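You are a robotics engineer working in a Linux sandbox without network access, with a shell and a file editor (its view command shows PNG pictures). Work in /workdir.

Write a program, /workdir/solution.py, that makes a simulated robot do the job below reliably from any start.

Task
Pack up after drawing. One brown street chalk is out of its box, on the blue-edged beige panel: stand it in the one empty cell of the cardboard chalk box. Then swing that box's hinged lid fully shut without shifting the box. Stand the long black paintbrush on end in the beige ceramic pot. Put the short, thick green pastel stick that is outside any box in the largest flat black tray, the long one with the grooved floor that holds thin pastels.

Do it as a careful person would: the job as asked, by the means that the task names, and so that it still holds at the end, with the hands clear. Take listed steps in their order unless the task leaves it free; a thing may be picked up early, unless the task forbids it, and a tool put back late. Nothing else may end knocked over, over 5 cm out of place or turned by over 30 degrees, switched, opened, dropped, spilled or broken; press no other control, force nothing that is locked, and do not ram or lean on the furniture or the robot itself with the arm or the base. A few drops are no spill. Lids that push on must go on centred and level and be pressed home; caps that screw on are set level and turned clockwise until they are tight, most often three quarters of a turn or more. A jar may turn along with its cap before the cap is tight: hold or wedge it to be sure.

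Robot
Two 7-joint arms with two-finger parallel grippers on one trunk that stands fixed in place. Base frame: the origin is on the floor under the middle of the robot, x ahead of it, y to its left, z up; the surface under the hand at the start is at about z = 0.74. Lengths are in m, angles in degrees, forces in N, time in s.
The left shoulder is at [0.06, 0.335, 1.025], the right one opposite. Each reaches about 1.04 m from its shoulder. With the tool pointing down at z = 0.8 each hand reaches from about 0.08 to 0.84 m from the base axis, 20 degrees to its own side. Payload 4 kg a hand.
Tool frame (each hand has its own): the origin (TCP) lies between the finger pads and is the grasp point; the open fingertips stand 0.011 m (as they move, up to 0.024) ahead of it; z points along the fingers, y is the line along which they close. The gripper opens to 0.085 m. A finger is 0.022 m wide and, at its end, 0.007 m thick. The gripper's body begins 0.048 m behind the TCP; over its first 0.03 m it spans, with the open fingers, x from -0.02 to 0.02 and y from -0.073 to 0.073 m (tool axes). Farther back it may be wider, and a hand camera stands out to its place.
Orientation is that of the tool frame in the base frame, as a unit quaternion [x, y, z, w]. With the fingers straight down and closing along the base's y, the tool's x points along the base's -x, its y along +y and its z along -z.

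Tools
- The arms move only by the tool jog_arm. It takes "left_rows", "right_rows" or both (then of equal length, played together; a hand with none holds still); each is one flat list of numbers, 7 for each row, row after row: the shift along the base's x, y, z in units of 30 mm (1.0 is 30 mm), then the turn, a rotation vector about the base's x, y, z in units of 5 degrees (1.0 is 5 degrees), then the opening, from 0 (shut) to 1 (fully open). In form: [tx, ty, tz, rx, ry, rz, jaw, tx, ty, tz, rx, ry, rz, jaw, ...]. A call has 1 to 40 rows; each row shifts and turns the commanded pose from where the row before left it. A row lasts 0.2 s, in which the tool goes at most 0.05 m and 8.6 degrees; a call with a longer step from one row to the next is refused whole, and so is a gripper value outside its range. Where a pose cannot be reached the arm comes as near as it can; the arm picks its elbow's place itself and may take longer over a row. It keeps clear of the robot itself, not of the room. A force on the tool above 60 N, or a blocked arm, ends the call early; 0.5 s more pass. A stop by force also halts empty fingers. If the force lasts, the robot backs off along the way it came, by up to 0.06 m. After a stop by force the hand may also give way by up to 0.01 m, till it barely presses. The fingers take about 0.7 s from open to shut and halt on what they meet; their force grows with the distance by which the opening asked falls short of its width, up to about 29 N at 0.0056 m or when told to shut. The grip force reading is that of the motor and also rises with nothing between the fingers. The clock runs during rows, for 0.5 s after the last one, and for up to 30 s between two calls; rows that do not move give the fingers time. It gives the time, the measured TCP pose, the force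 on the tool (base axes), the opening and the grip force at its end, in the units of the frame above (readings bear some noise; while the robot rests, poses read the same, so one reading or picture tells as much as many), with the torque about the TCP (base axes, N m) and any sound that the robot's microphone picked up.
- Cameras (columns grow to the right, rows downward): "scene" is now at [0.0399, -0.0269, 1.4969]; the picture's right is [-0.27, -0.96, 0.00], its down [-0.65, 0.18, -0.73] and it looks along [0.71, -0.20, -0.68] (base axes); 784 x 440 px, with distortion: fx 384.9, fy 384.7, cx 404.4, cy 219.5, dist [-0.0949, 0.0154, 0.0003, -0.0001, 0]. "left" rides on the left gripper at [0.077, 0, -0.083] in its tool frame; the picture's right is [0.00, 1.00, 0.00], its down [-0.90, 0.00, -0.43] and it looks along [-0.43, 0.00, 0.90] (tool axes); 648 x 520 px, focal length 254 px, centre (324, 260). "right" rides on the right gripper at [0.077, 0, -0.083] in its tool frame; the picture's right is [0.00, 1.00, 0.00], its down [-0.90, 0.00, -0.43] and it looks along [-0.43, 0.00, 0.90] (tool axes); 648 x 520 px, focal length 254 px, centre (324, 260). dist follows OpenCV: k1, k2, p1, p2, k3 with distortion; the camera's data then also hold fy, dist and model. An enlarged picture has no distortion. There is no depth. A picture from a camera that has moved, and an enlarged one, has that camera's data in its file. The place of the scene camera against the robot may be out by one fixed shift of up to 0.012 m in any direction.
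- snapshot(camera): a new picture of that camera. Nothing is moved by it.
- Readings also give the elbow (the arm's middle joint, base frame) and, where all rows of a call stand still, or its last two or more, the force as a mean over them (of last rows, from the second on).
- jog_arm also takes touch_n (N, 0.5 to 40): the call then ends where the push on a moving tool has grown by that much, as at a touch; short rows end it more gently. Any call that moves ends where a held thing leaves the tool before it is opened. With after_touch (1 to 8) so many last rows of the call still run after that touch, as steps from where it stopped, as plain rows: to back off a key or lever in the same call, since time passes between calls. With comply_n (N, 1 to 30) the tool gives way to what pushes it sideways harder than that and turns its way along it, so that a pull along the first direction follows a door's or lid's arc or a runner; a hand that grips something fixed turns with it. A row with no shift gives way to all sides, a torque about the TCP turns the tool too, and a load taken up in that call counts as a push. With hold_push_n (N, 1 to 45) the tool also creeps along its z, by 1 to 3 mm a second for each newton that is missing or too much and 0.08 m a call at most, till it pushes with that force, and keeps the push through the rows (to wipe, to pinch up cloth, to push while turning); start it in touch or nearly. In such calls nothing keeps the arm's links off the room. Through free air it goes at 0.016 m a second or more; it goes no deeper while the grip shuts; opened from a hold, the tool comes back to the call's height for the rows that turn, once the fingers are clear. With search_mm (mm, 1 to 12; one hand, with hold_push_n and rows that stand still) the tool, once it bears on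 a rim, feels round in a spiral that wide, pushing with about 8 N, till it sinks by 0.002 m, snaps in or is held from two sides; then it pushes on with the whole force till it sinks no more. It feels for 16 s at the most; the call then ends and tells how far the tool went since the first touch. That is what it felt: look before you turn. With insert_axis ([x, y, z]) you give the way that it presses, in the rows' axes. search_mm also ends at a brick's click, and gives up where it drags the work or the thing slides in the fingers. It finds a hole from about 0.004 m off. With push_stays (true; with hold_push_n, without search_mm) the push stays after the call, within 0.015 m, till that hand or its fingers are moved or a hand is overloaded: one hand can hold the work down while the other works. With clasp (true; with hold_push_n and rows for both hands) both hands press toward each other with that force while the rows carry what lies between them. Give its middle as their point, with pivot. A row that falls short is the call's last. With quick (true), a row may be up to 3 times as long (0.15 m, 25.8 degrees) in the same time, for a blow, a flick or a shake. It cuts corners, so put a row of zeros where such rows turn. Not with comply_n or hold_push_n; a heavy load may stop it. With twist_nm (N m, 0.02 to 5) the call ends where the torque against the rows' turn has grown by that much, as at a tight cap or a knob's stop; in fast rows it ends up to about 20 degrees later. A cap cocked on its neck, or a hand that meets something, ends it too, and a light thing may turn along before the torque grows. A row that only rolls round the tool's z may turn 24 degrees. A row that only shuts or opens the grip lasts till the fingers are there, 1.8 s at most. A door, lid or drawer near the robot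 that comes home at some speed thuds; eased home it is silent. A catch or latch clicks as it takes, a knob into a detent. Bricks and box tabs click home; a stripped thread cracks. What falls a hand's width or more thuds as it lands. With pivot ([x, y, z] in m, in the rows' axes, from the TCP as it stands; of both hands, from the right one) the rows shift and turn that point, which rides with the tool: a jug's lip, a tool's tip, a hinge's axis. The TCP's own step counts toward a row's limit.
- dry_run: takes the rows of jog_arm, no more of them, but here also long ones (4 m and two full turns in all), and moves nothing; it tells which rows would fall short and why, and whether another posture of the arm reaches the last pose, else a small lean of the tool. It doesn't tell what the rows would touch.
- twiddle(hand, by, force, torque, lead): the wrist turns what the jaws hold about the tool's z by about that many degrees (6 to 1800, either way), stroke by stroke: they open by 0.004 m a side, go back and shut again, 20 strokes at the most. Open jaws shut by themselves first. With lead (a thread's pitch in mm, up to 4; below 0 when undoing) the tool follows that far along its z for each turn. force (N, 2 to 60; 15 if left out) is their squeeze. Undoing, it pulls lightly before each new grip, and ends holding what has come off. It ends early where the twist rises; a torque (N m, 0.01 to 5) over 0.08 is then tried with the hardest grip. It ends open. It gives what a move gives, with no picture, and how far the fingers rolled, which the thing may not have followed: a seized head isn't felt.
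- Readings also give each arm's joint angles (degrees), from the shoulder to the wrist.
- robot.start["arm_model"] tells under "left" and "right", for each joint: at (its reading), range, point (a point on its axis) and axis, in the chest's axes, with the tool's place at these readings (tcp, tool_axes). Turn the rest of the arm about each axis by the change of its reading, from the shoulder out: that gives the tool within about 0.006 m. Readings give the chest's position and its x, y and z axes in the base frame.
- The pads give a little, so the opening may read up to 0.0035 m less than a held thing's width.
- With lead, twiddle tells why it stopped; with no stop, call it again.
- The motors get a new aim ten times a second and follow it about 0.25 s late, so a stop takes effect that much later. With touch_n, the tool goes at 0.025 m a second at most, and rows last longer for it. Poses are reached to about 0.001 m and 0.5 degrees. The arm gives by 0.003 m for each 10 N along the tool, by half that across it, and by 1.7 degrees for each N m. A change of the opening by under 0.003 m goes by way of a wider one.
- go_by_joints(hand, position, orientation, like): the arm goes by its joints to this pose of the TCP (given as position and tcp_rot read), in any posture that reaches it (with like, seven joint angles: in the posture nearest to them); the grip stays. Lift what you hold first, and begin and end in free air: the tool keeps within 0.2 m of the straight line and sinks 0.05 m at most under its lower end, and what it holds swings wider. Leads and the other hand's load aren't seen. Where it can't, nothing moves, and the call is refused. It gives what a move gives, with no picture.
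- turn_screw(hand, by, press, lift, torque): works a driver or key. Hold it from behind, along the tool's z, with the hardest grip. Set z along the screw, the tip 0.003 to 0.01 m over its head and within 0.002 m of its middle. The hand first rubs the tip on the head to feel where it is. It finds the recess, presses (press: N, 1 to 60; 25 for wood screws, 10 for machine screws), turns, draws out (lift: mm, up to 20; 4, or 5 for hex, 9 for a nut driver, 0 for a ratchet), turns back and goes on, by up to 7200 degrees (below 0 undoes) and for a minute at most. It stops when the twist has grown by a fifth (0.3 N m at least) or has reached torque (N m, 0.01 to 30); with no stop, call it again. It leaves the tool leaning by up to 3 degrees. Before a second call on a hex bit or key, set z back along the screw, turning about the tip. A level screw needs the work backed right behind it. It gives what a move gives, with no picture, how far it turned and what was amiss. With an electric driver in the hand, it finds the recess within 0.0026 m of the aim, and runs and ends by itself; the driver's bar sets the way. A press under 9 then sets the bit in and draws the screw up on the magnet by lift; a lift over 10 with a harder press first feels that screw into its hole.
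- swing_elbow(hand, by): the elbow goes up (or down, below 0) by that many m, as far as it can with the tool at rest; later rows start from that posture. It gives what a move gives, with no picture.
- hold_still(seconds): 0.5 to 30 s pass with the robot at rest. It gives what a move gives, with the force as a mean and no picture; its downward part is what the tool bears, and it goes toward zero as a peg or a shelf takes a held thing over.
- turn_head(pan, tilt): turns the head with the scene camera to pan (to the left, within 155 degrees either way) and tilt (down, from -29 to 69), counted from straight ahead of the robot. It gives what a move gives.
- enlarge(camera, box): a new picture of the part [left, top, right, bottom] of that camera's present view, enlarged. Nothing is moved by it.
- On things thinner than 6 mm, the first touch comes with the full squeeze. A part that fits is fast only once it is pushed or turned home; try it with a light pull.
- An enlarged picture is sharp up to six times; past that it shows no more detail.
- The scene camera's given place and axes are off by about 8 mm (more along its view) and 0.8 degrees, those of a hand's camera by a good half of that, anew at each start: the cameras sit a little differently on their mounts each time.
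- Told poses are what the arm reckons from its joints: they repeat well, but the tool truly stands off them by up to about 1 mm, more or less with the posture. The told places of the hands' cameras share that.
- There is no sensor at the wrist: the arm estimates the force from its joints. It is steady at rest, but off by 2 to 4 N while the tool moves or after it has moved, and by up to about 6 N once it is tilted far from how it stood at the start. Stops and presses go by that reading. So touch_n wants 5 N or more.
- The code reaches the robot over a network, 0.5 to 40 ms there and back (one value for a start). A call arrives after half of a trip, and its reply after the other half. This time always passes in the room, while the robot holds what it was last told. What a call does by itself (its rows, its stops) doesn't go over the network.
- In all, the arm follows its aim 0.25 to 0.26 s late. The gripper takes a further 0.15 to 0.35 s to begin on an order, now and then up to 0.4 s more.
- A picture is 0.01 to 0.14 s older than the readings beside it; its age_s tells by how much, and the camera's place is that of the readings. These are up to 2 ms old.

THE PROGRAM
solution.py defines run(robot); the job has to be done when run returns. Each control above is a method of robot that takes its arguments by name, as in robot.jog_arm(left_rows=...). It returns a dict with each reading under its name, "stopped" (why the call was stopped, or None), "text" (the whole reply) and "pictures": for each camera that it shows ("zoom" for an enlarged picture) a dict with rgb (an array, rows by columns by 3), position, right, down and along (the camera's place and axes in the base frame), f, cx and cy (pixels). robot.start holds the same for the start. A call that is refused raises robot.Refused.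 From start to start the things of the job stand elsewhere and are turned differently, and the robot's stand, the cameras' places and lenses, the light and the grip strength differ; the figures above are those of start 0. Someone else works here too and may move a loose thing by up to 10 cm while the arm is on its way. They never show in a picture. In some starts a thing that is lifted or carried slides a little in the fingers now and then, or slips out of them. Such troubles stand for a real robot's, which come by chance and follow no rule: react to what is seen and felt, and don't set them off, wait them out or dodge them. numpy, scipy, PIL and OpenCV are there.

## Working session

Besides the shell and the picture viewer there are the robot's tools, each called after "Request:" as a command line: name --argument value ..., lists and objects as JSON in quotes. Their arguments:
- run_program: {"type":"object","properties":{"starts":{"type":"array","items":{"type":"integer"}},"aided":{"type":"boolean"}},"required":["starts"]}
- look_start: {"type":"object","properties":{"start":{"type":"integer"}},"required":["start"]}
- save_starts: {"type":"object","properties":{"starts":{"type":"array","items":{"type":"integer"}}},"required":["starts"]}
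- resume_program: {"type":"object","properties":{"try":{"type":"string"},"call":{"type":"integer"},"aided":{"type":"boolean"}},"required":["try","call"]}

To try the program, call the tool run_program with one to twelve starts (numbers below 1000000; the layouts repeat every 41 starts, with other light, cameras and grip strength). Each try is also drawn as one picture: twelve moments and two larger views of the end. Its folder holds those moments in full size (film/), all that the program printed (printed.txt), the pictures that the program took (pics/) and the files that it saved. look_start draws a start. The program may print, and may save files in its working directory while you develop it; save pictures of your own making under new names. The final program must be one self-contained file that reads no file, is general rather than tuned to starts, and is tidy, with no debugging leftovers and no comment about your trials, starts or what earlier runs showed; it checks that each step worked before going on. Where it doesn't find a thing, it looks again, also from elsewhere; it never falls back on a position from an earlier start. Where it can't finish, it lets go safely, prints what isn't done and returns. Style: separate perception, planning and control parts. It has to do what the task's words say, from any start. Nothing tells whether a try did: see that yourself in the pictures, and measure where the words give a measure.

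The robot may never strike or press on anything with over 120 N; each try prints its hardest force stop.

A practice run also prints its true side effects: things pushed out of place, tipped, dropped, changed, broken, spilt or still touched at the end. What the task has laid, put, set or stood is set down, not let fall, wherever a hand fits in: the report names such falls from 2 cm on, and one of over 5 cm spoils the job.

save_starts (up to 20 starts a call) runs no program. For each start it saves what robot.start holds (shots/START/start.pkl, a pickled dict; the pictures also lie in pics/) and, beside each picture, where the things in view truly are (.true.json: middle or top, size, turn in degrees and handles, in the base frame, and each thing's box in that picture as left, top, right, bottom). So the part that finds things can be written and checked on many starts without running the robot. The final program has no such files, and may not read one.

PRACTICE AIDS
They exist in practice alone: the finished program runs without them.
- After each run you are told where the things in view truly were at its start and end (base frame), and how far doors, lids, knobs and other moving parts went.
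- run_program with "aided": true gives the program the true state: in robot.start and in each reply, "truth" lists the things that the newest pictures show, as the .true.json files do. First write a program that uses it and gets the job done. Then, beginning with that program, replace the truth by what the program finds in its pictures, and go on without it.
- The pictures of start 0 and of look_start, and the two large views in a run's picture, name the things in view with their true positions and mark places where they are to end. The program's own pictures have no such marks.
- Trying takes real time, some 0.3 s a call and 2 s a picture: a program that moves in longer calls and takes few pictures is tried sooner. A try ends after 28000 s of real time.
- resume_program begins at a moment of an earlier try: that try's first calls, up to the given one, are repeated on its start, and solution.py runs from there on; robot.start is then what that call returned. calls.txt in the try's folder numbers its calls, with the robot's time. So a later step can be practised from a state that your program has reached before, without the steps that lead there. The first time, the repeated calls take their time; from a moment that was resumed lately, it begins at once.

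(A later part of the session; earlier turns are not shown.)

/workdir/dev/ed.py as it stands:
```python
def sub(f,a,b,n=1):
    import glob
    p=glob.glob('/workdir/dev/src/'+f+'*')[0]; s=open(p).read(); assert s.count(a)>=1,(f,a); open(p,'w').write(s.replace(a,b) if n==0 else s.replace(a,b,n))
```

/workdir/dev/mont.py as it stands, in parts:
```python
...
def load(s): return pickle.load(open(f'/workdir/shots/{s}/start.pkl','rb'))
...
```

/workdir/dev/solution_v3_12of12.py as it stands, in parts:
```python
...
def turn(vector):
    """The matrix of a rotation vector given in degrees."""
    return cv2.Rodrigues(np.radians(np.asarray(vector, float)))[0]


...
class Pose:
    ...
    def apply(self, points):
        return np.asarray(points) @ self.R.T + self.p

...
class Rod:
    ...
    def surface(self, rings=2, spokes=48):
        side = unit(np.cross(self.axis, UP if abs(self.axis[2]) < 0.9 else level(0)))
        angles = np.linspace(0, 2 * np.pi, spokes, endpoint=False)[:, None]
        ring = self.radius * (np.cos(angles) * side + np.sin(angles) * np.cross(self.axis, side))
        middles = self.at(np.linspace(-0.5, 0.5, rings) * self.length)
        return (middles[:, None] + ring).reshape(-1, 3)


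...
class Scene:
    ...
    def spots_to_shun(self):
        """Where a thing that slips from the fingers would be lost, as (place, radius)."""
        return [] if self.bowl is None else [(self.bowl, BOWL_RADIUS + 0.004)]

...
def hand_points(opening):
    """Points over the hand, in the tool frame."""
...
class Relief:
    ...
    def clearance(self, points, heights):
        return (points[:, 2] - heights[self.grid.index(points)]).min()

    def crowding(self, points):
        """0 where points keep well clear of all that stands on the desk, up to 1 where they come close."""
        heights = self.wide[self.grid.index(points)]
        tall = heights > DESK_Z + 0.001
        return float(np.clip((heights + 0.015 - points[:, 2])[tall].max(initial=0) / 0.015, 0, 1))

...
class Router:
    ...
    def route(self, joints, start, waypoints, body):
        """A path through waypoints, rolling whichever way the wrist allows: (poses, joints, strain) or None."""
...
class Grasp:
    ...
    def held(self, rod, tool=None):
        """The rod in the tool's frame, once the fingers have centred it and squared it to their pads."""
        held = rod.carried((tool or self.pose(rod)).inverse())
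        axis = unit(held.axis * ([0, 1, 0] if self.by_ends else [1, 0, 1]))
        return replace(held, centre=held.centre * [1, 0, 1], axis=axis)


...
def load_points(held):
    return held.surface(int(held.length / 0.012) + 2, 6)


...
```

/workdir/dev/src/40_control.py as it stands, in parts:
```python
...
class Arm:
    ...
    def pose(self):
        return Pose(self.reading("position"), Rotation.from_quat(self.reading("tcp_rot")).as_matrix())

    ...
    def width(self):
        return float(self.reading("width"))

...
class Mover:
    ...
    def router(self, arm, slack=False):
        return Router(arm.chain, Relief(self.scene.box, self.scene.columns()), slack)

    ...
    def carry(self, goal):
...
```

```bash
cd /workdir/dev; python3 - <<'E'
from ed import sub
sub('35','''def load_points(held):
    return held.surface(int(held.length / 0.012) + 2, 6)


''','')
sub('30','''class Relief:
''','''def load_points(held):
    return held.surface(int(held.length / 0.012) + 2, 6)


def sag_points(held):
    """Points over a load as it is held, and as it would be if it tipped between the pads."""
    return np.vstack([load_points(held) @ turn([0, angle, 0]) for angle in np.linspace(-45, 45, 7)])


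class Relief:
''')
sub('30','''    def carry(self, joints, start, end, body, shun=()):
        """The lowest clear path from one pose to another, going round the (centre, radius) spots to shun."""
''','''    def carry(self, joints, start, end, hand, held, shun):
        """The lowest path that is clear even if the load sags, going round the (centre, radius) spots to shun."""
        body, sag, relief = np.vstack([hand, load_points(held)]), sag_points(held), self.relief

        def has_room(pose, z):
            near_end = min(np.linalg.norm((pose.p - anchor.p)[:2]) for anchor in (start, end)) < 0.04
            return ((near_end or relief.crowding(pose.apply(body)) < 0.7)
                    and (pose.p[2] < z - 0.001 or relief.clearance(pose.apply(sag), relief.near) > 0.012))

''')
sub('30','''            found = self.route(joints, start, [first, *middle, last, end], body)
            if found and all(self.relief.crowding(pose.apply(body)) < 0.7 for pose in found[0]
                             if min(np.linalg.norm((pose.p - anchor.p)[:2]) for anchor in (start, end)) > 0.04):
                return found
''','''            found = has_room(first, z) and self.route(joints, start, [first, *middle, last, end], body)
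            if found and all(has_room(pose, z) for pose in found[0]):
                return found
''')
sub('35','''        pose, hand = grasp.pose(rod), hand_points(grasp.width(rod))
        loaded = np.vstack([hand, load_points(grasp.held(rod))])
''','''        pose, hand, held = grasp.pose(rod), hand_points(grasp.width(rod)), grasp.held(rod)
        loaded = np.vstack([hand, load_points(held)])
''')
sub('35','router.carry(lift[1], lifted, goal, loaded, scene.spots_to_shun())','router.carry(lift[1], lifted, goal, hand, held, scene.spots_to_shun())')
sub('40','''        arm, shun = self.load.arm, self.scene.spots_to_shun()
        for slack in (False, True):
            found = self.router(arm, slack).carry(arm.joints, arm.pose, goal, self.body(arm), shun)
''','''        arm, held, shun = self.load.arm, self.load.held, self.scene.spots_to_shun()
        for slack in (False, True):
            found = self.router(arm, slack).carry(arm.joints, arm.pose, goal, hand_points(arm.width), held, shun)
''')
E
cat plantest.py; nproc
```

```text
import sys,time; sys.path.insert(0,'/workdir/dev')
from pt import *
def world(s):
    d=shot(s); T=d['T']; sh=d['sh']; st=d['state']
    chest=Pose(np.array(st['chest position']),np.array(st['chest axes']).T)
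    L,R=(Chain(st['arm_model'][h],chest) for h in('left','right'))
    sc=Scene(box=Box(Pose(np.array([0.6505,0.1275,0])+sh,turn(UP*-135)),101,(1,0)),pot=np.r_[T['pencil pot']['centre'][:2],POT_RIM_Z],bowl=np.array([0.799,-0.156,0.8])+sh,sharpener=np.array([0.601,-0.297,0.86])+sh,
      tray_spot=TraySpot(np.array([0.824,-0.425,0.752])+sh,0.034,135))
    global CL
    try: CL
    except NameError:
        d4,v4=reg(files('013_start4/03_sur*')[0]); CL=~bare_desk(v4)
        for n in('brush','stick'):
            r=trod(d4,n); P=DESK_GRID.points(r.centre[2]); al=np.clip((P-r.centre)@r.axis,-r.length/2,r.length/2); CL&=np.linalg.norm(P-r.at(al),axis=-1)>0.03
    sc.clutter=ndimage.shift(CL,(sh[1]/0.002,sh[0]/0.002),order=0,cval=True)
    rods={n:trod(d,n) for n in('chalk','brush','stick')}
    return L,R,sc,rods,st
def swingcheck(ch,a,b):
    fr=[ch.frames(j) for j in np.linspace(a,b,15)]; H=hand_points(0.05)
    a,b=max(abs(f[1][3,1]) for f in fr),min(f[0].apply(H)[:,2].min() for f in fr); return "" if a<0.5 and b>0.96 else f"SWING {a:.2f} {b:.2f}"
def desc(t,ch): 
    if t is None: return 'NONE'
    return f"({t.grasp.skew},{t.grasp.dip},{int(t.grasp.camera_up)},{t.grasp.station:.3f},{t.grasp.spare}) h{heading_of(t.goal.R[:,2]):.0f} d{angle_between(t.goal.R[:,2],UP)-90:.0f} r{ch.reach(t.goal):.3f} {swingcheck(ch,ch.postures(parking_pose(ch))[0],t.entry_joints)}"
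def fetch(ch,other,sc,rod,grasps,goals,pl=0):
    rt=Router(ch,Relief(sc.box,sc.columns())); t0=time.time()
    t=plan_transfer(rt,sc,rod,grasps(rod),goals,pl); out=desc(t,ch)
    if t is None:
        rests=desk_rests(sc,rt,rod,min(grasps(rod),key=lambda g:g.cost))
        for sl,c in itertools.product((False,True),(ch,other)):
            t=plan_transfer(Router(c,rt.relief,sl),sc,rod,fetching_grasps(rod),lambda g,r:lay_down_poses(g,r,rests))
            if t: break
        out=('relay' if c is ch else 'RELAY-OTHER')+("SLACK" if sl else "")+desc(t,c)
        if t:
            r2=t.grasp.held(rod).carried(t.goal); r2=replace(r2,axis=level(heading_of(r2.axis))); out+=f" {r2.centre[:2].round(2)} then "+desc(plan_transfer(rt,sc,r2,grasps(r2),goals,pl),ch)
    return out+f' {time.time()-t0:.0f}s'
if __name__=='__main__':
  mv=float(sys.argv[1]); what=sys.argv[2]
  for s in map(int,sys.argv[3:]):
    L,R,sc,rods,st=world(s); rng=np.random.default_rng(s)
    for r in rods.values():
        if mv: r.centre=r.centre+mv*rng.uniform(0.4,1)*level(rng.uniform(0,360))
    o=[]
    if 'c' in what: o.append(f"chalk{rods['chalk'].centre[:2].round(2)} "+fetch(L,R,sc,rods['chalk'],lambda r:standing_grasps(),lambda g,r:[(chalk_over_cell(sc.box,g.held(r),0.04),0)],0.09))
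    sc.box.lid_angle=0; ah=heading_of(sc.pot-R.shoulder)
    if 'b' in what: o.append('brush '+fetch(R,L,sc,rods['brush'],lambda r:brush_grasps(),lambda g,r:brush_over_pot(sc.pot,g.held(r),ah),0.11))
    sc.brush_top=sc.pot+0.05*level(ah); rests=tray_rests(sc.tray_spot)
    if 's' in what: o.append('stick '+fetch(R,L,sc,rods['stick'],fetching_grasps,lambda g,r:lay_down_poses(g,r,rests)))
    print(s,' | '.join(o),flush=True)
2
```

```bash
cd /workdir/dev; ls; ls src; wc -l src/*.py; cat build.py; cat plantest.py
```

```text
aided.py
base.py
build.py
cal.py
cal2.py
cal3.py
cal4.py
cal5.py
cal6.py
cal7.py
ed.py
exp1.py
exp2.py
exp3.py
exp4.py
exp_park.py
exp_rel.py
herr.py
m.py
mont.py
movetest.py
nudgetest.py
pk.py
plantest.py
pm.py
pt.py
res_brush.py
res_droop.py
res_elbow.py
res_hover.py
res_look.py
res_once.py
res_steps.py
s.sh
sight.py
solution_v1.py
solution_v3_12of12.py
spy.py
src
src_before_tidy
src_old
src_v1
src_v2
t.py
t1.py
t2.py
t3.py
t37.py
tab.py
v.sh
00_head.py
10_geometry.py
20_views.py
21_outlines.py
22_box.py
23_rods.py
24_desk.py
25_scene.py
30_planning.py
35_grasps.py
40_control.py
45_eyes.py
50_task.py
    48 src/00_head.py
   210 src/10_geometry.py
   114 src/20_views.py
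   181 src/21_outlines.py
   117 src/22_box.py
   160 src/23_rods.py
   127 src/24_desk.py
    46 src/25_scene.py
   289 src/30_planning.py
   322 src/35_grasps.py
   287 src/40_control.py
   182 src/45_eyes.py
   285 src/50_task.py
  2368 total
import glob,sys,re
def build(extra=()):
    s=''.join(open(f).read() for f in sorted(glob.glob('/workdir/dev/src/*.py')))
    s=re.sub(r'\n+(# =+\n# [^\n]*\n# =+\n)',r'\n\n\n\1',s)
    s=re.sub(r'(# =+\n)\n+(?=def |class |@)',r'\1\n\n',s)
    s=s.replace('tones of a picture.\n\ndef','tones of a picture.\n\n\ndef')
    return s+''.join(open(f).read() for f in extra)
if __name__=='__main__':
    open('/workdir/solution.py','w').write(build(sys.argv[1:]).rstrip('\n')+'\n')
else:
    exec(compile(build(),'sol','exec'),globals())
import sys,time; sys.path.insert(0,'/workdir/dev')
from pt import *
def world(s):
    d=shot(s); T=d['T']; sh=d['sh']; st=d['state']
    chest=Pose(np.array(st['chest position']),np.array(st['chest axes']).T)
    L,R=(Chain(st['arm_model'][h],chest) for h in('left','right'))
    sc=Scene(box=Box(Pose(np.array([0.6505,0.1275,0])+sh,turn(UP*-135)),101,(1,0)),pot=np.r_[T['pencil pot']['centre'][:2],POT_RIM_Z],bowl=np.array([0.799,-0.156,0.8])+sh,sharpener=np.array([0.601,-0.297,0.86])+sh,
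      tray_spot=TraySpot(np.array([0.824,-0.425,0.752])+sh,0.034,135))
    global CL
    try: CL
    except NameError:
        d4,v4=reg(files('013_start4/03_sur*')[0]); CL=~bare_desk(v4)
        for n in('brush','stick'):
            r=trod(d4,n); P=DESK_GRID.points(r.centre[2]); al=np.clip((P-r.centre)@r.axis,-r.length/2,r.length/2); CL&=np.linalg.norm(P-r.at(al),axis=-1)>0.03
    sc.clutter=ndimage.shift(CL,(sh[1]/0.002,sh[0]/0.002),order=0,cval=True)
    rods={n:trod(d,n) for n in('chalk','brush','stick')}
    return L,R,sc,rods,st
def swingcheck(ch,a,b):
    fr=[ch.frames(j) for j in np.linspace(a,b,15)]; H=hand_points(0.05)
    a,b=max(abs(f[1][3,1]) for f in fr),min(f[0].apply(H)[:,2].min() for f in fr); return "" if a<0.5 and b>0.96 else f"SWING {a:.2f} {b:.2f}"
def desc(t,ch): 
    if t is None: return 'NONE'
    return f"({t.grasp.skew},{t.grasp.dip},{int(t.grasp.camera_up)},{t.grasp.station:.3f},{t.grasp.spare}) h{heading_of(t.goal.R[:,2]):.0f} d{angle_between(t.goal.R[:,2],UP)-90:.0f} r{ch.reach(t.goal):.3f} {swingcheck(ch,ch.postures(parking_pose(ch))[0],t.entry_joints)}"
def fetch(ch,other,sc,rod,grasps,goals,pl=0):
    rt=Router(ch,Relief(sc.box,sc.columns())); t0=time.time()
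    t=plan_transfer(rt,sc,rod,grasps(rod),goals,pl); out=desc(t,ch)
    if t is None:
        rests=desk_rests(sc,rt,rod,min(grasps(rod),key=lambda g:g.cost))
        for sl,c in itertools.product((False,True),(ch,other)):
            t=plan_transfer(Router(c,rt.relief,sl),sc,rod,fetching_grasps(rod),lambda g,r:lay_down_poses(g,r,rests))
            if t: break
        out=('relay' if c is ch else 'RELAY-OTHER')+("SLACK" if sl else "")+desc(t,c)
        if t:
            r2=t.grasp.held(rod).carried(t.goal); r2=replace(r2,axis=level(heading_of(r2.axis))); out+=f" {r2.centre[:2].round(2)} then "+desc(plan_transfer(rt,sc,r2,grasps(r2),goals,pl),ch)
    return out+f' {time.time()-t0:.0f}s'
if __name__=='__main__':
  mv=float(sys.argv[1]); what=sys.argv[2]
  for s in map(int,sys.argv[3:]):
    L,R,sc,rods,st=world(s); rng=np.random.default_rng(s)
    for r in rods.values():
        if mv: r.centre=r.centre+mv*rng.uniform(0.4,1)*level(rng.uniform(0,360))
    o=[]
    if 'c' in what: o.append(f"chalk{rods['chalk'].centre[:2].round(2)} "+fetch(L,R,sc,rods['chalk'],lambda r:standing_grasps(),lambda g,r:[(chalk_over_cell(sc.box,g.held(r),0.04),0)],0.09))
    sc.box.lid_angle=0; ah=heading_of(sc.pot-R.shoulder)
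    if 'b' in what: o.append('brush '+fetch(R,L,sc,rods['brush'],lambda r:brush_grasps(),lambda g,r:brush_over_pot(sc.pot,g.held(r),ah),0.11))
    sc.brush_top=sc.pot+0.05*level(ah); rests=tray_rests(sc.tray_spot)
    if 's' in what: o.append('stick '+fetch(R,L,sc,rods['stick'],fetching_grasps,lambda g,r:lay_down_poses(g,r,rests)))
    print(s,' | '.join(o),flush=True)
```

```bash
cd /workdir/dev; cat src/30_*.py
```

```text
# ======================================================================================
# Planning: the arm
# ======================================================================================

MAX_REACH = 0.729       # shoulder to wrist, with the elbow still a little bent
EASY_REACH = 0.70
ENTRY_Z = 1.05          # the hand changes posture only at this height, above all things
ELBOW_ROOM = 0.50       # the elbows keep this near to the robot's middle, since the room beside it isn't seen

# Signs and offsets of the joint angles that keep the tool in place: shoulder and wrist can each be flipped.
TWINS = [([1, shoulder, 1, 1, 1, wrist, 1], 90 * np.array([1 - shoulder, 0, 1 - shoulder, 0, 1 - wrist, 0, 1 - wrist]))
         for shoulder in (1, -1) for wrist in (1, -1)]


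class Chain:
    """Kinematics of one arm. Like the real arm, it follows a path with the least joint motion."""

    def __init__(self, model, chest):
        self.zero = np.array(model["at"], float)
        self.limits = np.array(model["range"], float)
        self.axes = np.array([unit(chest.R @ axis) for axis in model["axis"]])
        self.anchors = chest.apply(model["point"])
        self.tool = chest @ Pose.of(model["tcp"], model["tool_axes"])
        self.shoulder = self.anchors[1]
        self.hand_length = np.linalg.norm(self.tool.p - self.anchors[5])

    def frames(self, joints):
        """The tool's pose, and a point on each joint with its axis."""
        R, t, points, axes = np.eye(3), np.zeros(3), [], []
        for axis, anchor, angle in zip(self.axes, self.anchors, joints - self.zero):
            points.append(R @ anchor + t)
            axes.append(R @ axis)
            R = R @ turn(axis * angle)
            t = points[-1] - R @ anchor
        return Pose(t, R) @ self.tool, np.array(points), np.array(axes)

    def jacobian(self, tool, points, axes):
        return np.vstack([np.cross(axes, tool.p - points).T, axes.T * self.hand_length])

    def solve(self, joints, pose, rounds=6):
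        """The nearest joint angles that give a pose, with the joints' points; None if it isn't reached."""
        for _ in range(rounds):
            tool, points, axes = self.frames(joints)
            error = np.r_[pose.p - tool.p, self.hand_length * cv2.Rodrigues(pose.R @ tool.R.T)[0].ravel()]
            if np.linalg.norm(error) < 7e-4:
                return joints, points
            J = self.jacobian(tool, points, axes)
            change = np.degrees(J.T @ np.linalg.solve(J @ J.T + 2e-5 * np.eye(6), error))
            joints = joints + change * min(1.0, 25 / np.abs(change).max())
        return None

    def margin(self, joints):
        return min((joints - self.limits[:, 0]).min(), (self.limits[:, 1] - joints).min())

    def reach(self, pose):
        return np.linalg.norm(pose.p - self.hand_length * pose.R[:, 2] - self.shoulder)

    def drawn_in(self, pose, reach=EASY_REACH):
        """The pose, shifted level towards the shoulder until it is within reach."""
        inward = unit((self.shoulder - pose.p + self.hand_length * pose.R[:, 2]) * [1, 1, 0])
        for _ in range(100):
            if self.reach(pose) <= reach:
                break
            pose = pose.moved(0.004 * inward)
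        return pose

    def strain(self, joints, points):
        """How awkward a posture is: a low elbow, a joint near its limit, a straight wrist."""
        shoulder, elbow, wrist = points[1], points[3], points[5]
        line = unit(wrist - shoulder)
        swivel = angle_between(elbow - shoulder - line * ((elbow - shoulder) @ line), UP - line * line[2])
        rolls = np.abs(joints[[0, 2, 4, 6]]).max()
        return ((swivel / 60) ** 2 + (max(rolls - 135, 0) / 30) ** 2 + (max(abs(joints[5]) - 100, 0) / 15) ** 2
                + (max(30 - abs(joints[5]), 0) / 20) ** 2 + 0.15 * (joints[5] < 0) + (joints[0] / 300) ** 2)

    def postures(self, pose):
        """Joint angles that give a pose, from all round the elbow's circle, easiest first."""
        joints = self.zero
        for step in between(self.tool, pose):
            joints = (self.solve(joints, step) or (joints,))[0]
        start = self.solve(joints, pose, 30)
        if start is None:
            return []
        circle = [start]
        for sense in (1, -1):
            joints, along = start[0], None
            for _ in range(14):
                idle = np.linalg.svd(self.jacobian(*self.frames(joints)))[2][-1]
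                along = idle * (sense if along is None else np.sign(idle @ along))
                step = self.solve(joints + 18 * along, pose)
                if step is None:
                    break
                joints = step[0]
                circle.append(step)
        found = [(wrapped(joints * signs + offsets), points) for joints, points in circle for signs, offsets in TWINS]
        found = [(self.strain(joints, points), joints) for joints, points in found if self.margin(joints) > 6]
        easiest = [joints for _, joints in sorted(found, key=lambda item: item[0])[:12]]
        return [step[0] for step in (self.solve(joints, pose, 12) for joints in easiest) if step]


def between(start, end, step=0.03, step_angle=6.0, long_way=False):
    """Poses from start (left out) to end: a straight line, an even swing of the fingers, an even roll."""
    tip = swing(start.R[:, 2], end.R[:, 2])
    rest = (turn(tip) @ start.R).T @ end.R
    roll = np.degrees(np.arctan2(rest[1, 0], rest[0, 0]))
    if long_way:
        roll -= 360 * np.sign(roll)
    count = max(np.linalg.norm(end.p - start.p) / step, np.hypot(np.linalg.norm(tip), roll) / step_angle, 1)
    parts = np.linspace(0, 1, int(np.ceil(count)) + 1)[1:]
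    return [Pose(start.p + (end.p - start.p) * s, turn(tip * s) @ start.R @ turn(UP * roll * s)) for s in parts]


# ======================================================================================
# Planning: keeping clear
# ======================================================================================

def block(xs, ys, zs, spacing=0.014):
    """Points over the faces of a block."""
    ticks = [np.linspace(a, b, int(abs(b - a) / spacing) + 2) for a, b in (xs, ys, zs)]
    points = np.stack(np.meshgrid(*ticks, indexing="ij"), -1)
    outer = np.ones(points.shape[:3], bool)
    outer[1:-1, 1:-1, 1:-1] = False
    return points[outer]


def finger_points(opening):
    half, lead = opening / 2, fingertip_lead(opening)
    pad = (-PAD_HALF_WIDTH, PAD_HALF_WIDTH)
    finger = np.vstack([block(pad, (half, half + PAD_THICKNESS), (lead - 0.006, lead)),
                        block(pad, (half, half + 0.013), (lead - 0.04, lead - 0.006))])
    return np.vstack([finger, finger * [1, -1, 1]])


def fingertips(tool, opening):
    return tool.apply([[0, side * (opening + PAD_THICKNESS) / 2, fingertip_lead(opening)] for side in (1, -1)])


def hand_points(opening):
    """Points over the hand, in the tool frame."""
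    half, lead = opening / 2, fingertip_lead(opening)
    joint, knuckle = np.array([0, half + 0.025, lead - 0.042]), np.array([0, 0.061 + 0.15 * opening, -0.065])
    edge = np.vstack([np.linspace(joint, knuckle, 5), np.linspace(knuckle, knuckle - [0, 0, 0.025], 3)])
    links = np.vstack([edge * [1, side, 1] + [x, 0, 0] for side in (1, -1) for x in (-0.018, 0, 0.018)])
    wrist = Rod(np.array([0, 0, -0.18]), UP, 0.17, 0.038).surface(10, 14)
    return np.vstack([finger_points(opening), links, wrist,
                      block((-0.02, 0.02), (-0.04, 0.04), (-0.095, -0.048), 0.02),
                      block((-0.055, -0.035), (-0.02, 0.02), (-0.12, -0.083)),
                      block((0.064, 0.097), (-0.014, 0.014), (-0.113, -0.082)),
                      block((0.04, 0.076), (-0.047, 0.047), (-0.165, -0.142), 0.02)])


def load_points(held):
    return held.surface(int(held.length / 0.012) + 2, 6)


def sag_points(held):
    """Points over a load as it is held, and as it would be if it tipped between the pads."""
    return np.vstack([load_points(held) @ turn([0, angle, 0]) for angle in np.linspace(-45, 45, 7)])


class Relief:
    """The height of the things that stand on the desk, widened by several margins."""

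    def __init__(self, box, columns):
        self.grid = Grid.over(-0.2, 1.4, -0.9, 0.9, 0.004)
        ground = self.grid.points(0.0)
        height = np.full(self.grid.shape, DESK_Z, np.float32)
        for centre, radius, top in columns:
            inside = np.linalg.norm(ground[..., :2] - centre[:2], axis=-1) < radius
            height[inside] = np.maximum(height[inside], top)
        if box is not None:
            local = box.pose.inverse().apply(ground)
            height[(abs(local[..., 0]) < BOX_WIDTH / 2) & (abs(local[..., 1]) < BOX_DEPTH / 2)] = HINGE_Z
            along, radius = np.meshgrid(np.linspace(-0.5, 0.5, 80) * BOX_WIDTH, np.linspace(0, LID_LENGTH, 60))
            lid = box.lid_point(along, radius, box.lid_angle)
            np.maximum.at(height, self.grid.index(lid), lid[..., 2])
        self.tight, self.near, self.wide, self.far = (cv2.dilate(height, self.grid.disc(margin))
                                                      for margin in (0.004, 0.008, 0.02, 0.06))

    def clearance(self, points, heights):
        return (points[:, 2] - heights[self.grid.index(points)]).min()

    def crowding(self, points):
        """0 where points keep well clear of all that stands on the desk, up to 1 where they come close."""
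        heights = self.wide[self.grid.index(points)]
        tall = heights > DESK_Z + 0.001
        return float(np.clip((heights + 0.015 - points[:, 2])[tall].max(initial=0) / 0.015, 0, 1))

    def arm_clears(self, joints_at):
        links = np.vstack([np.linspace(joints_at[2], joints_at[3], 4), np.linspace(joints_at[3], joints_at[5], 9)])
        return self.clearance(links, self.far) > 0.065 and joints_at[3][2] > DESK_Z + 0.22


class Router:
    """Finds paths that one arm can follow without touching anything.

    Plans are made without slack where that can be done. They are carried out with it, as the arm never quite
    takes the planned posture.
    """

    def __init__(self, chain, relief, slack=False):
        self.chain, self.relief, self.slack = chain, relief, slack

    def fits(self, pose, body):
        heights = self.relief.tight if self.slack else self.relief.near
        return self.chain.reach(pose) <= MAX_REACH and self.relief.clearance(pose.apply(body), heights) > -0.001

    def sound(self, before, joints, points):
        """Whether a step keeps off the joints' limits, whips no joint round and leaves the arm clear."""
        margin, whip, elbow = (1, 22, ELBOW_ROOM + 0.04) if self.slack else (5, 14, ELBOW_ROOM)
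        return (self.chain.margin(joints) > margin and abs(joints - before)[::2].max() < whip
                and abs(points[3, 1]) < elbow and self.relief.arm_clears(points))

    def trace(self, joints, poses, body):
        """The joint angles at the end of a path and the worst strain on the way; None if it can't be done."""
        strain = 0.0
        for pose in poses:
            step = self.chain.solve(joints, pose) if self.fits(pose, body) else None
            if step is None or not self.sound(joints, *step):
                return None
            joints = step[0]
            strain = max(strain, self.chain.strain(*step))
        return joints, strain

    def route(self, joints, start, waypoints, body):
        """A path through waypoints, rolling whichever way the wrist allows: (poses, joints, strain) or None."""
        if not waypoints:
            return [], joints, 0.0
        for long_way in (False, True)[:1 + (start.gap_to(waypoints[0])[1] > 60)]:
            poses = [self.chain.drawn_in(pose, max(EASY_REACH, self.chain.reach(start), self.chain.reach(waypoints[0])))
                     for pose in between(start, waypoints[0], long_way=long_way)]
            leg = self.trace(joints, poses, body)
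            rest = leg and self.route(leg[0], waypoints[0], waypoints[1:], body)
            if rest:
                return poses + rest[0], rest[1], max(leg[1], rest[2])
        return None

    def above(self, pose, height):
        reach = min(self.chain.reach(pose), MAX_REACH) - height / 5
        return self.chain.drawn_in(pose.raised(height), max(EASY_REACH, reach))

    def lifted(self, pose, body):
        """Just above a pose, and as far aside as it takes to free a load from a tall thing beside it; else None."""
        shifts = [way * level(heading) for way in np.arange(0.005, 0.05, 0.005) for heading in range(0, 360, 20)]
        poses = (self.above(pose.moved(shift), 0.035) for shift in (0.0, *shifts))
        return next((above for above in poses if self.fits(above, body)), None)

    def entry(self, pose):
        return self.chain.drawn_in(pose.raised(max(ENTRY_Z - pose.p[2], 0)))

    def ways_in(self, pose, body):
        """Ways to come down on a pose from its entry, as (joints at the pose, joints at the entry, strain)."""
        stops = [self.above(pose, height) for height in (0.04, 0.12) if pose.p[2] + height < ENTRY_Z]
        for joints in self.chain.postures(pose)[:8:2] if self.fits(pose, body) else ():
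            up = self.route(joints, pose, [*stops, self.entry(pose)], body)
            down = up and self.route(up[1], self.entry(pose), [*stops[::-1], pose], body)
            if down:
                yield down[1], up[1], down[2]

    def carry(self, joints, start, end, hand, held, shun):
        """The lowest path that is clear even if the load sags, going round the (centre, radius) spots to shun."""
        body, sag, relief = np.vstack([hand, load_points(held)]), sag_points(held), self.relief

        def has_room(pose, z):
            near_end = min(np.linalg.norm((pose.p - anchor.p)[:2]) for anchor in (start, end)) < 0.04
            return ((near_end or relief.crowding(pose.apply(body)) < 0.7)
                    and (pose.p[2] < z - 0.001 or relief.clearance(pose.apply(sag), relief.near) > 0.012))

        ways = [[]] + [[centre + side * (radius + 0.04) * unit(np.cross(end.p - start.p, UP))]
                       for centre, radius in shun for side in (1, -1)]
        ways.sort(key=lambda way: (crosses([start.p, *way, end.p], shun), path_length([start.p, *way, end.p])))
        for way, z in itertools.product(ways, np.arange(max(start.p[2], end.p[2]), ENTRY_Z + 0.05, 0.035)):
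            first, last = self.above(start, z - start.p[2]), self.above(end, z - end.p[2])
            middle = [self.chain.drawn_in(Pose(np.r_[point[:2], z], last.R)) for point in way]
            found = has_room(first, z) and self.route(joints, start, [first, *middle, last, end], body)
            if found and all(has_room(pose, z) for pose in found[0]):
                return found
        return None


def path_length(points):
    return np.linalg.norm(np.diff(np.array(points)[:, :2], axis=0), axis=1).sum()


def crosses(points, spots):
    line = np.vstack([np.linspace(a[:2], b[:2], 30) for a, b in zip(points, points[1:])])
    return any(np.linalg.norm(line - centre[:2], axis=1).min() < radius for centre, radius in spots)
```

```bash
cd /workdir/dev; cat src/35_*.py
```

```text
# ======================================================================================
# Planning: grasps and set-downs
# ======================================================================================

TIP_GAP = 0.0018        # the fingertips stay this far above what a rod lies on
THIN_RADIUS = 0.01      # a thinner rod needs all the depth of grip that it can get
THIN_TIP_GAP = 0.0001


@dataclass
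class Grasp:
    """A way to take a lying rod. The tool's heading is the rod's heading plus `skew`."""
    skew: float
    dip: float
    camera_up: bool
    station: float = 0.0    # where along the rod the middle of the pads bears
    cost: float = 0.0
    spare: float = 0.026    # how much wider than the rod the fingers open

    @property
    def by_ends(self):
        return abs(wrapped(self.skew, 180)) > 55

    def width(self, rod):
        return rod.length if self.by_ends else 2 * rod.radius

    def opening(self, rod):
        slant = abs(np.sin(np.radians(self.skew))) * rod.length
        return min(FULL_OPENING, max(self.width(rod), slant) + self.spare)

    def pose(self, rod):
        """The tool pose with the fingertips just above the support and the pads centred on the station."""
        sin, cos = np.sin(np.radians(self.dip)), np.cos(np.radians(self.dip))
        lead = fingertip_lead(self.width(rod))
        corner_ahead, corner_below = lead * cos - PAD_HALF_WIDTH * sin, lead * sin + PAD_HALF_WIDTH * cos
        depth = rod.radius - (TIP_GAP if rod.radius > THIN_RADIUS else THIN_TIP_GAP)
        ahead = min(depth * sin / max(cos, 1e-6), 2 * PAD_HALF_WIDTH * sin)
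        chord_middle = corner_ahead + (ahead - depth * cos / sin) / 2
        heading = heading_of(rod.axis) + self.skew
        tcp = rod.at(self.station) - chord_middle * level(heading) + (corner_below - depth) * UP
        return Pose(tcp, aim(heading, self.dip, self.camera_up))

    def held(self, rod, tool=None):
        """The rod in the tool's frame, once the fingers have centred it and squared it to their pads."""
        held = rod.carried((tool or self.pose(rod)).inverse())
        axis = unit(held.axis * ([0, 1, 0] if self.by_ends else [1, 0, 1]))
        return replace(held, centre=held.centre * [1, 0, 1], axis=axis)


CHALK_DIP = 35.0        # the hand leans this much from the chalk's line, at the desk and in the box
CHALK_STATION = 0.027   # the pads hold the chalk this far from its middle


def either_way(*angles):
    return [0, *(sign * angle for angle in angles for sign in (-1, 1))]


def also_narrow(grasps):
    """The grasps, and at a cost the same with the fingers barely open, for tight places."""
    return [*grasps, *(replace(grasp, spare=0.013, cost=grasp.cost + 0.8) for grasp in grasps)]


def fetching_grasps(rod):
    """Ways to take a rod to lay it down elsewhere; a skewed grasp drags it, so it costs more."""
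    if rod.length < FULL_OPENING:
        ways = ([(side, extra, 0.0) for side in (0, 180) for extra in either_way(15, 30)]
                + [(side, extra, 0.0) for side in (90, 270) for extra in either_way(4, 8, 12, 16, 20, 26)])
    else:
        ways = [(side, 0, station) for side in (0, 180) for station in (-0.1, *np.arange(-0.09, 0.1, 0.015), 0.1)]
    return also_narrow([Grasp(side + extra, dip, camera_up, station,
                              abs(extra) / 5 + abs(station) / 0.04 + ((dip - 70) / 40) ** 2 + side % 180 / 180)
                        for side, extra, station in ways
                        for dip in (28, 40, 50, 60, 70, 80, 90) for camera_up in (True, False)])


def standing_grasps():
    """Ways to take the chalk by one end, so that the rest of it can go down into a cell."""
    return [Grasp(0, CHALK_DIP, True, -CHALK_STATION), Grasp(180, CHALK_DIP, True, CHALK_STATION)]


def brush_grasps():
    """Ways to take the brush on its thick part, so that the camera is over the bristles and sees the other end."""
    return also_narrow([Grasp(180, dip, False, station, abs(dip - 70) / 12 + abs(station - BRUSH_BELLY) / 0.02)
                        for dip in (76, 70, 60) for station in (BRUSH_BELLY, 0.035, 0.017, 0.05)])


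def lay_down_poses(grasp, rod, targets):
    """Tool poses, each with a cost, that lay a grasped rod as one of the (rod, cost) targets."""
    pose, held = grasp.pose(rod), grasp.held(rod)
    heading = heading_of(pose.R @ held.axis)
    for (target, cost), flip in itertools.product(targets, (0, 180)):
        for roll in either_way(15, 30) if grasp.by_ends else (0,):
            R = turn(UP * (heading_of(target.axis) + flip - heading)) @ turn(level(heading) * roll) @ pose.R
            down = Pose(target.centre - R @ held.centre, R)
            if down.apply(hand_points(grasp.width(rod)))[:, 2].min() > target.foot_z:
                reversed_brush = flip and rod.length == BRUSH_LENGTH
                yield down, cost + abs(roll) / 100 * (1 + abs(wrapped(grasp.skew, 90)) / 3) + 3 * reversed_brush


@dataclass
class Transfer:
    """A planned pick and carry."""
    grasp: Grasp
    entry: Pose
    entry_joints: np.ndarray
    goal: Pose


def with_room(router, scene, rod, grasps):
    """The grasps for which the hand has room at the rod, as (cost, grasp), the cheapest first."""
    options = []
    for grasp in grasps:
        pose, opening = grasp.pose(rod), grasp.opening(rod)
        body = hand_points(opening)
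        if (router.fits(pose, body) and pose.apply(body)[:, 2].min() > rod.foot_z
                and not scene.snagged(fingertips(pose, opening))):
            fingers = pose.apply(finger_points(opening))
            clutter = scene.clutter_under(fingers[fingers[:, 2] < rod.foot_z + 0.016], rod)
            options.append((grasp.cost + 2 * router.relief.crowding(pose.apply(body)) + 6 * clutter
                            + max(router.chain.reach(pose) - EASY_REACH, 0) / 0.03, grasp))
    return sorted(options, key=lambda item: item[0])


def plan_transfer(router, scene, rod, grasps, goals, plunge=0.0, patience=14):
    """The cheapest grasp and arm posture from which the rod can be carried to a goal, or None.

    goals(grasp, rod) yields (tool pose, cost). From the goal the hand has to be able to go down by `plunge`.
    """
    relief, chain, best = router.relief, router.chain, None
    for cost, grasp in with_room(router, scene, rod, grasps):
        if patience == 0 or (best and best[0] < cost + 1):
            break
        pose, hand, held = grasp.pose(rod), hand_points(grasp.width(rod)), grasp.held(rod)
        loaded = np.vstack([hand, load_points(held)])
        ends = sorted(((extra + relief.crowding(goal.apply(loaded)) + max(chain.reach(goal) - EASY_REACH, 0) / 0.02
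                        + pose.gap_to(goal)[1] / 200, goal)
                       for goal, extra in goals(grasp, rod) if router.fits(goal, loaded)), key=lambda item: item[0])
        lifted = router.lifted(pose, loaded) if ends else None
        if lifted is None:
            continue
        patience -= 1
        for joints, entry_joints, strain in router.ways_in(pose, hand_points(grasp.opening(rod))):
            lift = router.route(joints, pose, [lifted], hand)
            for extra, goal in ends[:3] if lift else ():
                carry = router.carry(lift[1], lifted, goal, hand, held, scene.spots_to_shun())
                if carry and router.route(carry[1], goal, [goal.raised(-plunge)], hand[hand[:, 2] < -0.03]):
                    total = cost + extra + max(strain, carry[2]) / 2
                    if best is None or total < best[0]:
                        best = total, Transfer(grasp, router.entry(pose), entry_joints, goal)
                    break


def plan_relay(router, scene, rod, rests):
    """A way to lay a rod down as one of the rests, or None. It is taken by its very end only as a last resort."""
    grasps = [grasp for grasp in fetching_grasps(rod) if router.slack or abs(grasp.station) < 0.08]
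    return plan_transfer(router, scene, rod, grasps, partial(lay_down_poses, targets=rests))


RAKE_GAP, RAKE_DIVE = 0.004, 0.08


@dataclass
class Rake:
    """A planned way to dive behind a lying rod with the shut fingers and draw it sideways."""
    entry: Pose
    entry_joints: np.ndarray
    low: Pose
    stroke: np.ndarray


def backed_off(pose):
    return pose.moved(-RAKE_DIVE * pose.R[:, 2])


def balance_point(rod):
    return BRUSH_BELLY if rod.length == BRUSH_LENGTH else 0.0


def raking_poses(rod, way):
    """Tool poses, each with a cost, that put the shut fingertips just above the support and just beyond the rod."""
    stations = np.linspace(-0.45, 0.45, 25) * rod.length if rod.length > FULL_OPENING else [0.0]
    for skew, dip, camera_up in itertools.product(either_way(30, 60, 90), (50, 60, 70, 80), (True, False)):
        R = aim(heading_of(-way) + skew, dip, camera_up)
        fingers = finger_points(0.0) @ R.T
        lowest = fingers[:, 2].min()
        tips = fingers[fingers[:, 2] < lowest + 2 * rod.radius]
        beyond = (tips @ way).max() + rod.radius + RAKE_GAP
        for station in stations:
            tcp = rod.at(station - tips.mean(0) @ rod.axis) - beyond * way
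            yield (Pose(np.r_[tcp[:2], rod.foot_z + 0.001 - lowest], R),
                   abs(station - balance_point(rod)) / 0.03 + abs(skew) / 120 + abs(dip - 65) / 50)


def raking_shift(relief, scene, rod):
    """The sideways shift that gives the most room round a rod's grip without running the rest of it into anything."""
    low = room_in(~scene.clutter | near_rod(DESK_GRID.points(DESK_Z), rod), DESK_GRID)
    tall = room_in(relief.tight < DESK_Z + 0.001, relief.grid)
    line = rod.at(np.linspace(-0.5, 0.5, 12) * rod.length)
    grip = rod.at(balance_point(rod) + np.array([-0.01, 0.02]))

    def merit(shift):
        round_grip = np.minimum(low[DESK_GRID.index(grip + shift)], tall[relief.grid.index(grip + shift)] - 0.015)
        round_rest = low[DESK_GRID.index(line + shift)]
        return (np.minimum(round_grip, 0.04).mean() + 3 * np.minimum(round_rest, 0.012).mean()
                - np.linalg.norm(shift) / 20)

    return max((way * np.cross(UP, rod.axis) for way in either_way(0.025, 0.035, 0.045, 0.055)[1:]), key=merit)


def plan_rake(router, scene, rod, patience=30):
    """The cheapest way to rake a rod to where it has more room, or None."""
    shift = raking_shift(router.relief, scene, rod)
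    way = unit(shift)
    stroke = shift + RAKE_GAP * way
    under_rim = Router(router.chain, Relief(scene.box, replace(scene, bowl=None).columns()), router.slack)
    body, options = hand_points(0.0), []
    for low, cost in raking_poses(rod, way):
        if router.fits(backed_off(low), body) and under_rim.fits(low, body) and not scene.snagged(fingertips(low, 0)):
            gap = min(scene.bowl_gap(pose.apply(body)) for pose in between(backed_off(low), low, 0.01))
            if gap > (0.003 if router.slack else 0.007):
                fingers = low.apply(finger_points(0.0))
                tips = fingers[fingers[:, 2] < rod.foot_z + 0.016]
                clutter = sum(scene.clutter_under(tips + part * stroke, rod) for part in (0, 0.7, 1))
                options.append((cost + 4 * clutter + max(0.015 - gap, 0) / 0.01, low))
    for _, low in sorted(options, key=lambda item: item[0])[:patience]:
        start, end = backed_off(low), low.moved(stroke)
        for joints, entry_joints, _ in router.ways_in(start, body):
            if under_rim.route(joints, start, [low, end, backed_off(end)], body):
                return Rake(router.entry(start), entry_joints, low, stroke)
    return None


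def chalk_over_cell(box, held, gap, slant=0.0):
    """The tool pose that holds the chalk upright over the empty cell, its foot `gap` above the box's rim."""
    R = aim(heading_of(box.back) + slant, 90 - CHALK_DIP, False)
    down = held.towards(UP)
    R = turn(swing(R @ down.axis, -UP)) @ R
    return Pose(box.cell_point(BOX_RIM_Z + gap) - R @ down.at(held.length / 2), R)


BRUSH_LEAN = 5.0        # a brush that leans on the rim as steeply as this doesn't slide
BRUSH_PLAY = 0.0012     # it is let go this far from the rim, so that it doesn't press on the pot
BRUSH_DROP = 0.11       # from where its foot waits over the pot down to the pot's floor


def brush_over_pot(pot, held, ahead):
    """Tool poses, each with a cost, that hold the leaning brush with its foot over the pot's middle."""
    for extra in either_way(15, 30):
        R = aim(ahead + extra, BRUSH_LEAN, True)
        R = turn(swing(R @ held.axis, R[:, 0])) @ R
        foot = np.r_[pot[:2], POT_FLOOR_Z + BRUSH_DROP]
        yield Pose(foot - R @ held.at(-held.length / 2), R), abs(extra) / 40


def brush_in_pot(hover, held):
    """From a pose over the pot, the tool pose that stands the brush on the floor and close to the rim."""
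    gap = POT_BORE - BRUSH_RADIUS - BRUSH_PLAY - (POT_RIM_Z - POT_FLOOR_Z) * np.tan(np.radians(BRUSH_LEAN))
    return hover.moved(gap * unit(hover.R @ held.axis * [1, 1, 0]) - BRUSH_DROP * UP)


def desk_rests(scene, router, rod, grasp):
    """Ways for a rod to lie on the bare desk so that this grasp is easy, each with a cost."""
    room, body = room_in(~scene.clutter, DESK_GRID), hand_points(FULL_OPENING)
    spots = DESK_GRID.points(DESK_Z + rod.radius)[::15, ::15][room[::15, ::15] > 0.035]
    stations, crowding, rests = np.linspace(-0.5, 0.5, 9) * rod.length, router.relief.crowding, []
    for spot in spots:
        for heading in np.arange(-60, 61, 15) + heading_of(spot - router.chain.shoulder) - grasp.skew:
            rest = replace(rod, centre=spot, axis=level(heading))
            pose, gap = grasp.pose(rest), room[DESK_GRID.index(rest.at(stations))].min()
            if gap > 0.018 and router.chain.reach(pose) < EASY_REACH - 0.02 and not crowding(pose.apply(body)):
                rests.append((rest, np.linalg.norm(spot - rod.centre) / 0.3 + max(0.05 - gap, 0) / 0.015))
    return sorted(rests, key=lambda item: item[1])[:150]


def tray_rests(spot):
    """Ways for the stick to lie in the tray, each with a cost; across the grooves it lies best."""
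    return [(STICK.lying(spot.middle, spot.groove_heading + slant, TRAY_FLOOR_Z), 0.8 * (abs(slant) < 30))
            for slant in range(-75, 91, 15)]


def lid_poses(box, angles, off=0.012, radius=0.10):
    """Tool poses that put the shut fingertips `off` outside the lid at each of these angles."""
    R = aim(heading_of(box.back) + 35, 65, False)
    return [Pose(box.lid_point(0.0, radius, angle, off) - fingertip_lead(0.0) * R[:, 2], R) for angle in angles]


# ======================================================================================
# Planning: where to look from
# ======================================================================================

def parking_pose(chain):
    """Beside the head's view of the desk."""
    side = np.sign(chain.shoulder[1])
    return Pose(np.array([0.27, 0.42 * side, 1.15]), aim(20 * side, 90, True))


def facing(chain, point, back, height, dips):
    """Poses from which the hand's camera looks down on a point that lies `back` ahead of the TCP."""
    ahead = heading_of(point - chain.shoulder)
    return [chain.drawn_in(Pose(point - back * level(ahead + extra) + height * UP, aim(ahead + extra, dip, True)))
            for extra in either_way(25) for dip in dips]


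def box_viewing_poses(box):
    return [Pose(box.middle - 0.03 * box.back + 0.13 * UP, aim(heading_of(box.back) + extra, dip, False))
            for extra in (0, 20, -20) for dip in (62, 75)]


def backdrops(scene, chain):
    """The widest bare parts of the desk in easy reach, the best first."""
    distance = np.linalg.norm((DESK_GRID.points(DESK_Z) - chain.shoulder)[..., :2], axis=-1)
    score = share_around(~scene.clutter, DESK_GRID, 0.06) * (distance > 0.4) * (distance < 0.8)
    return [DESK_GRID.point(column, row, DESK_Z) for row, column in peaks(score, DESK_GRID, 0.08, 0.2)][:4]


def lookouts(chain):
    """Points over the desk from which one hand's camera sees all that the hand can reach."""
    side = np.sign(chain.shoulder[1])
    return [np.array([x, 0.2 * side, ENTRY_Z]) for x in (0.55, 0.85)]
```

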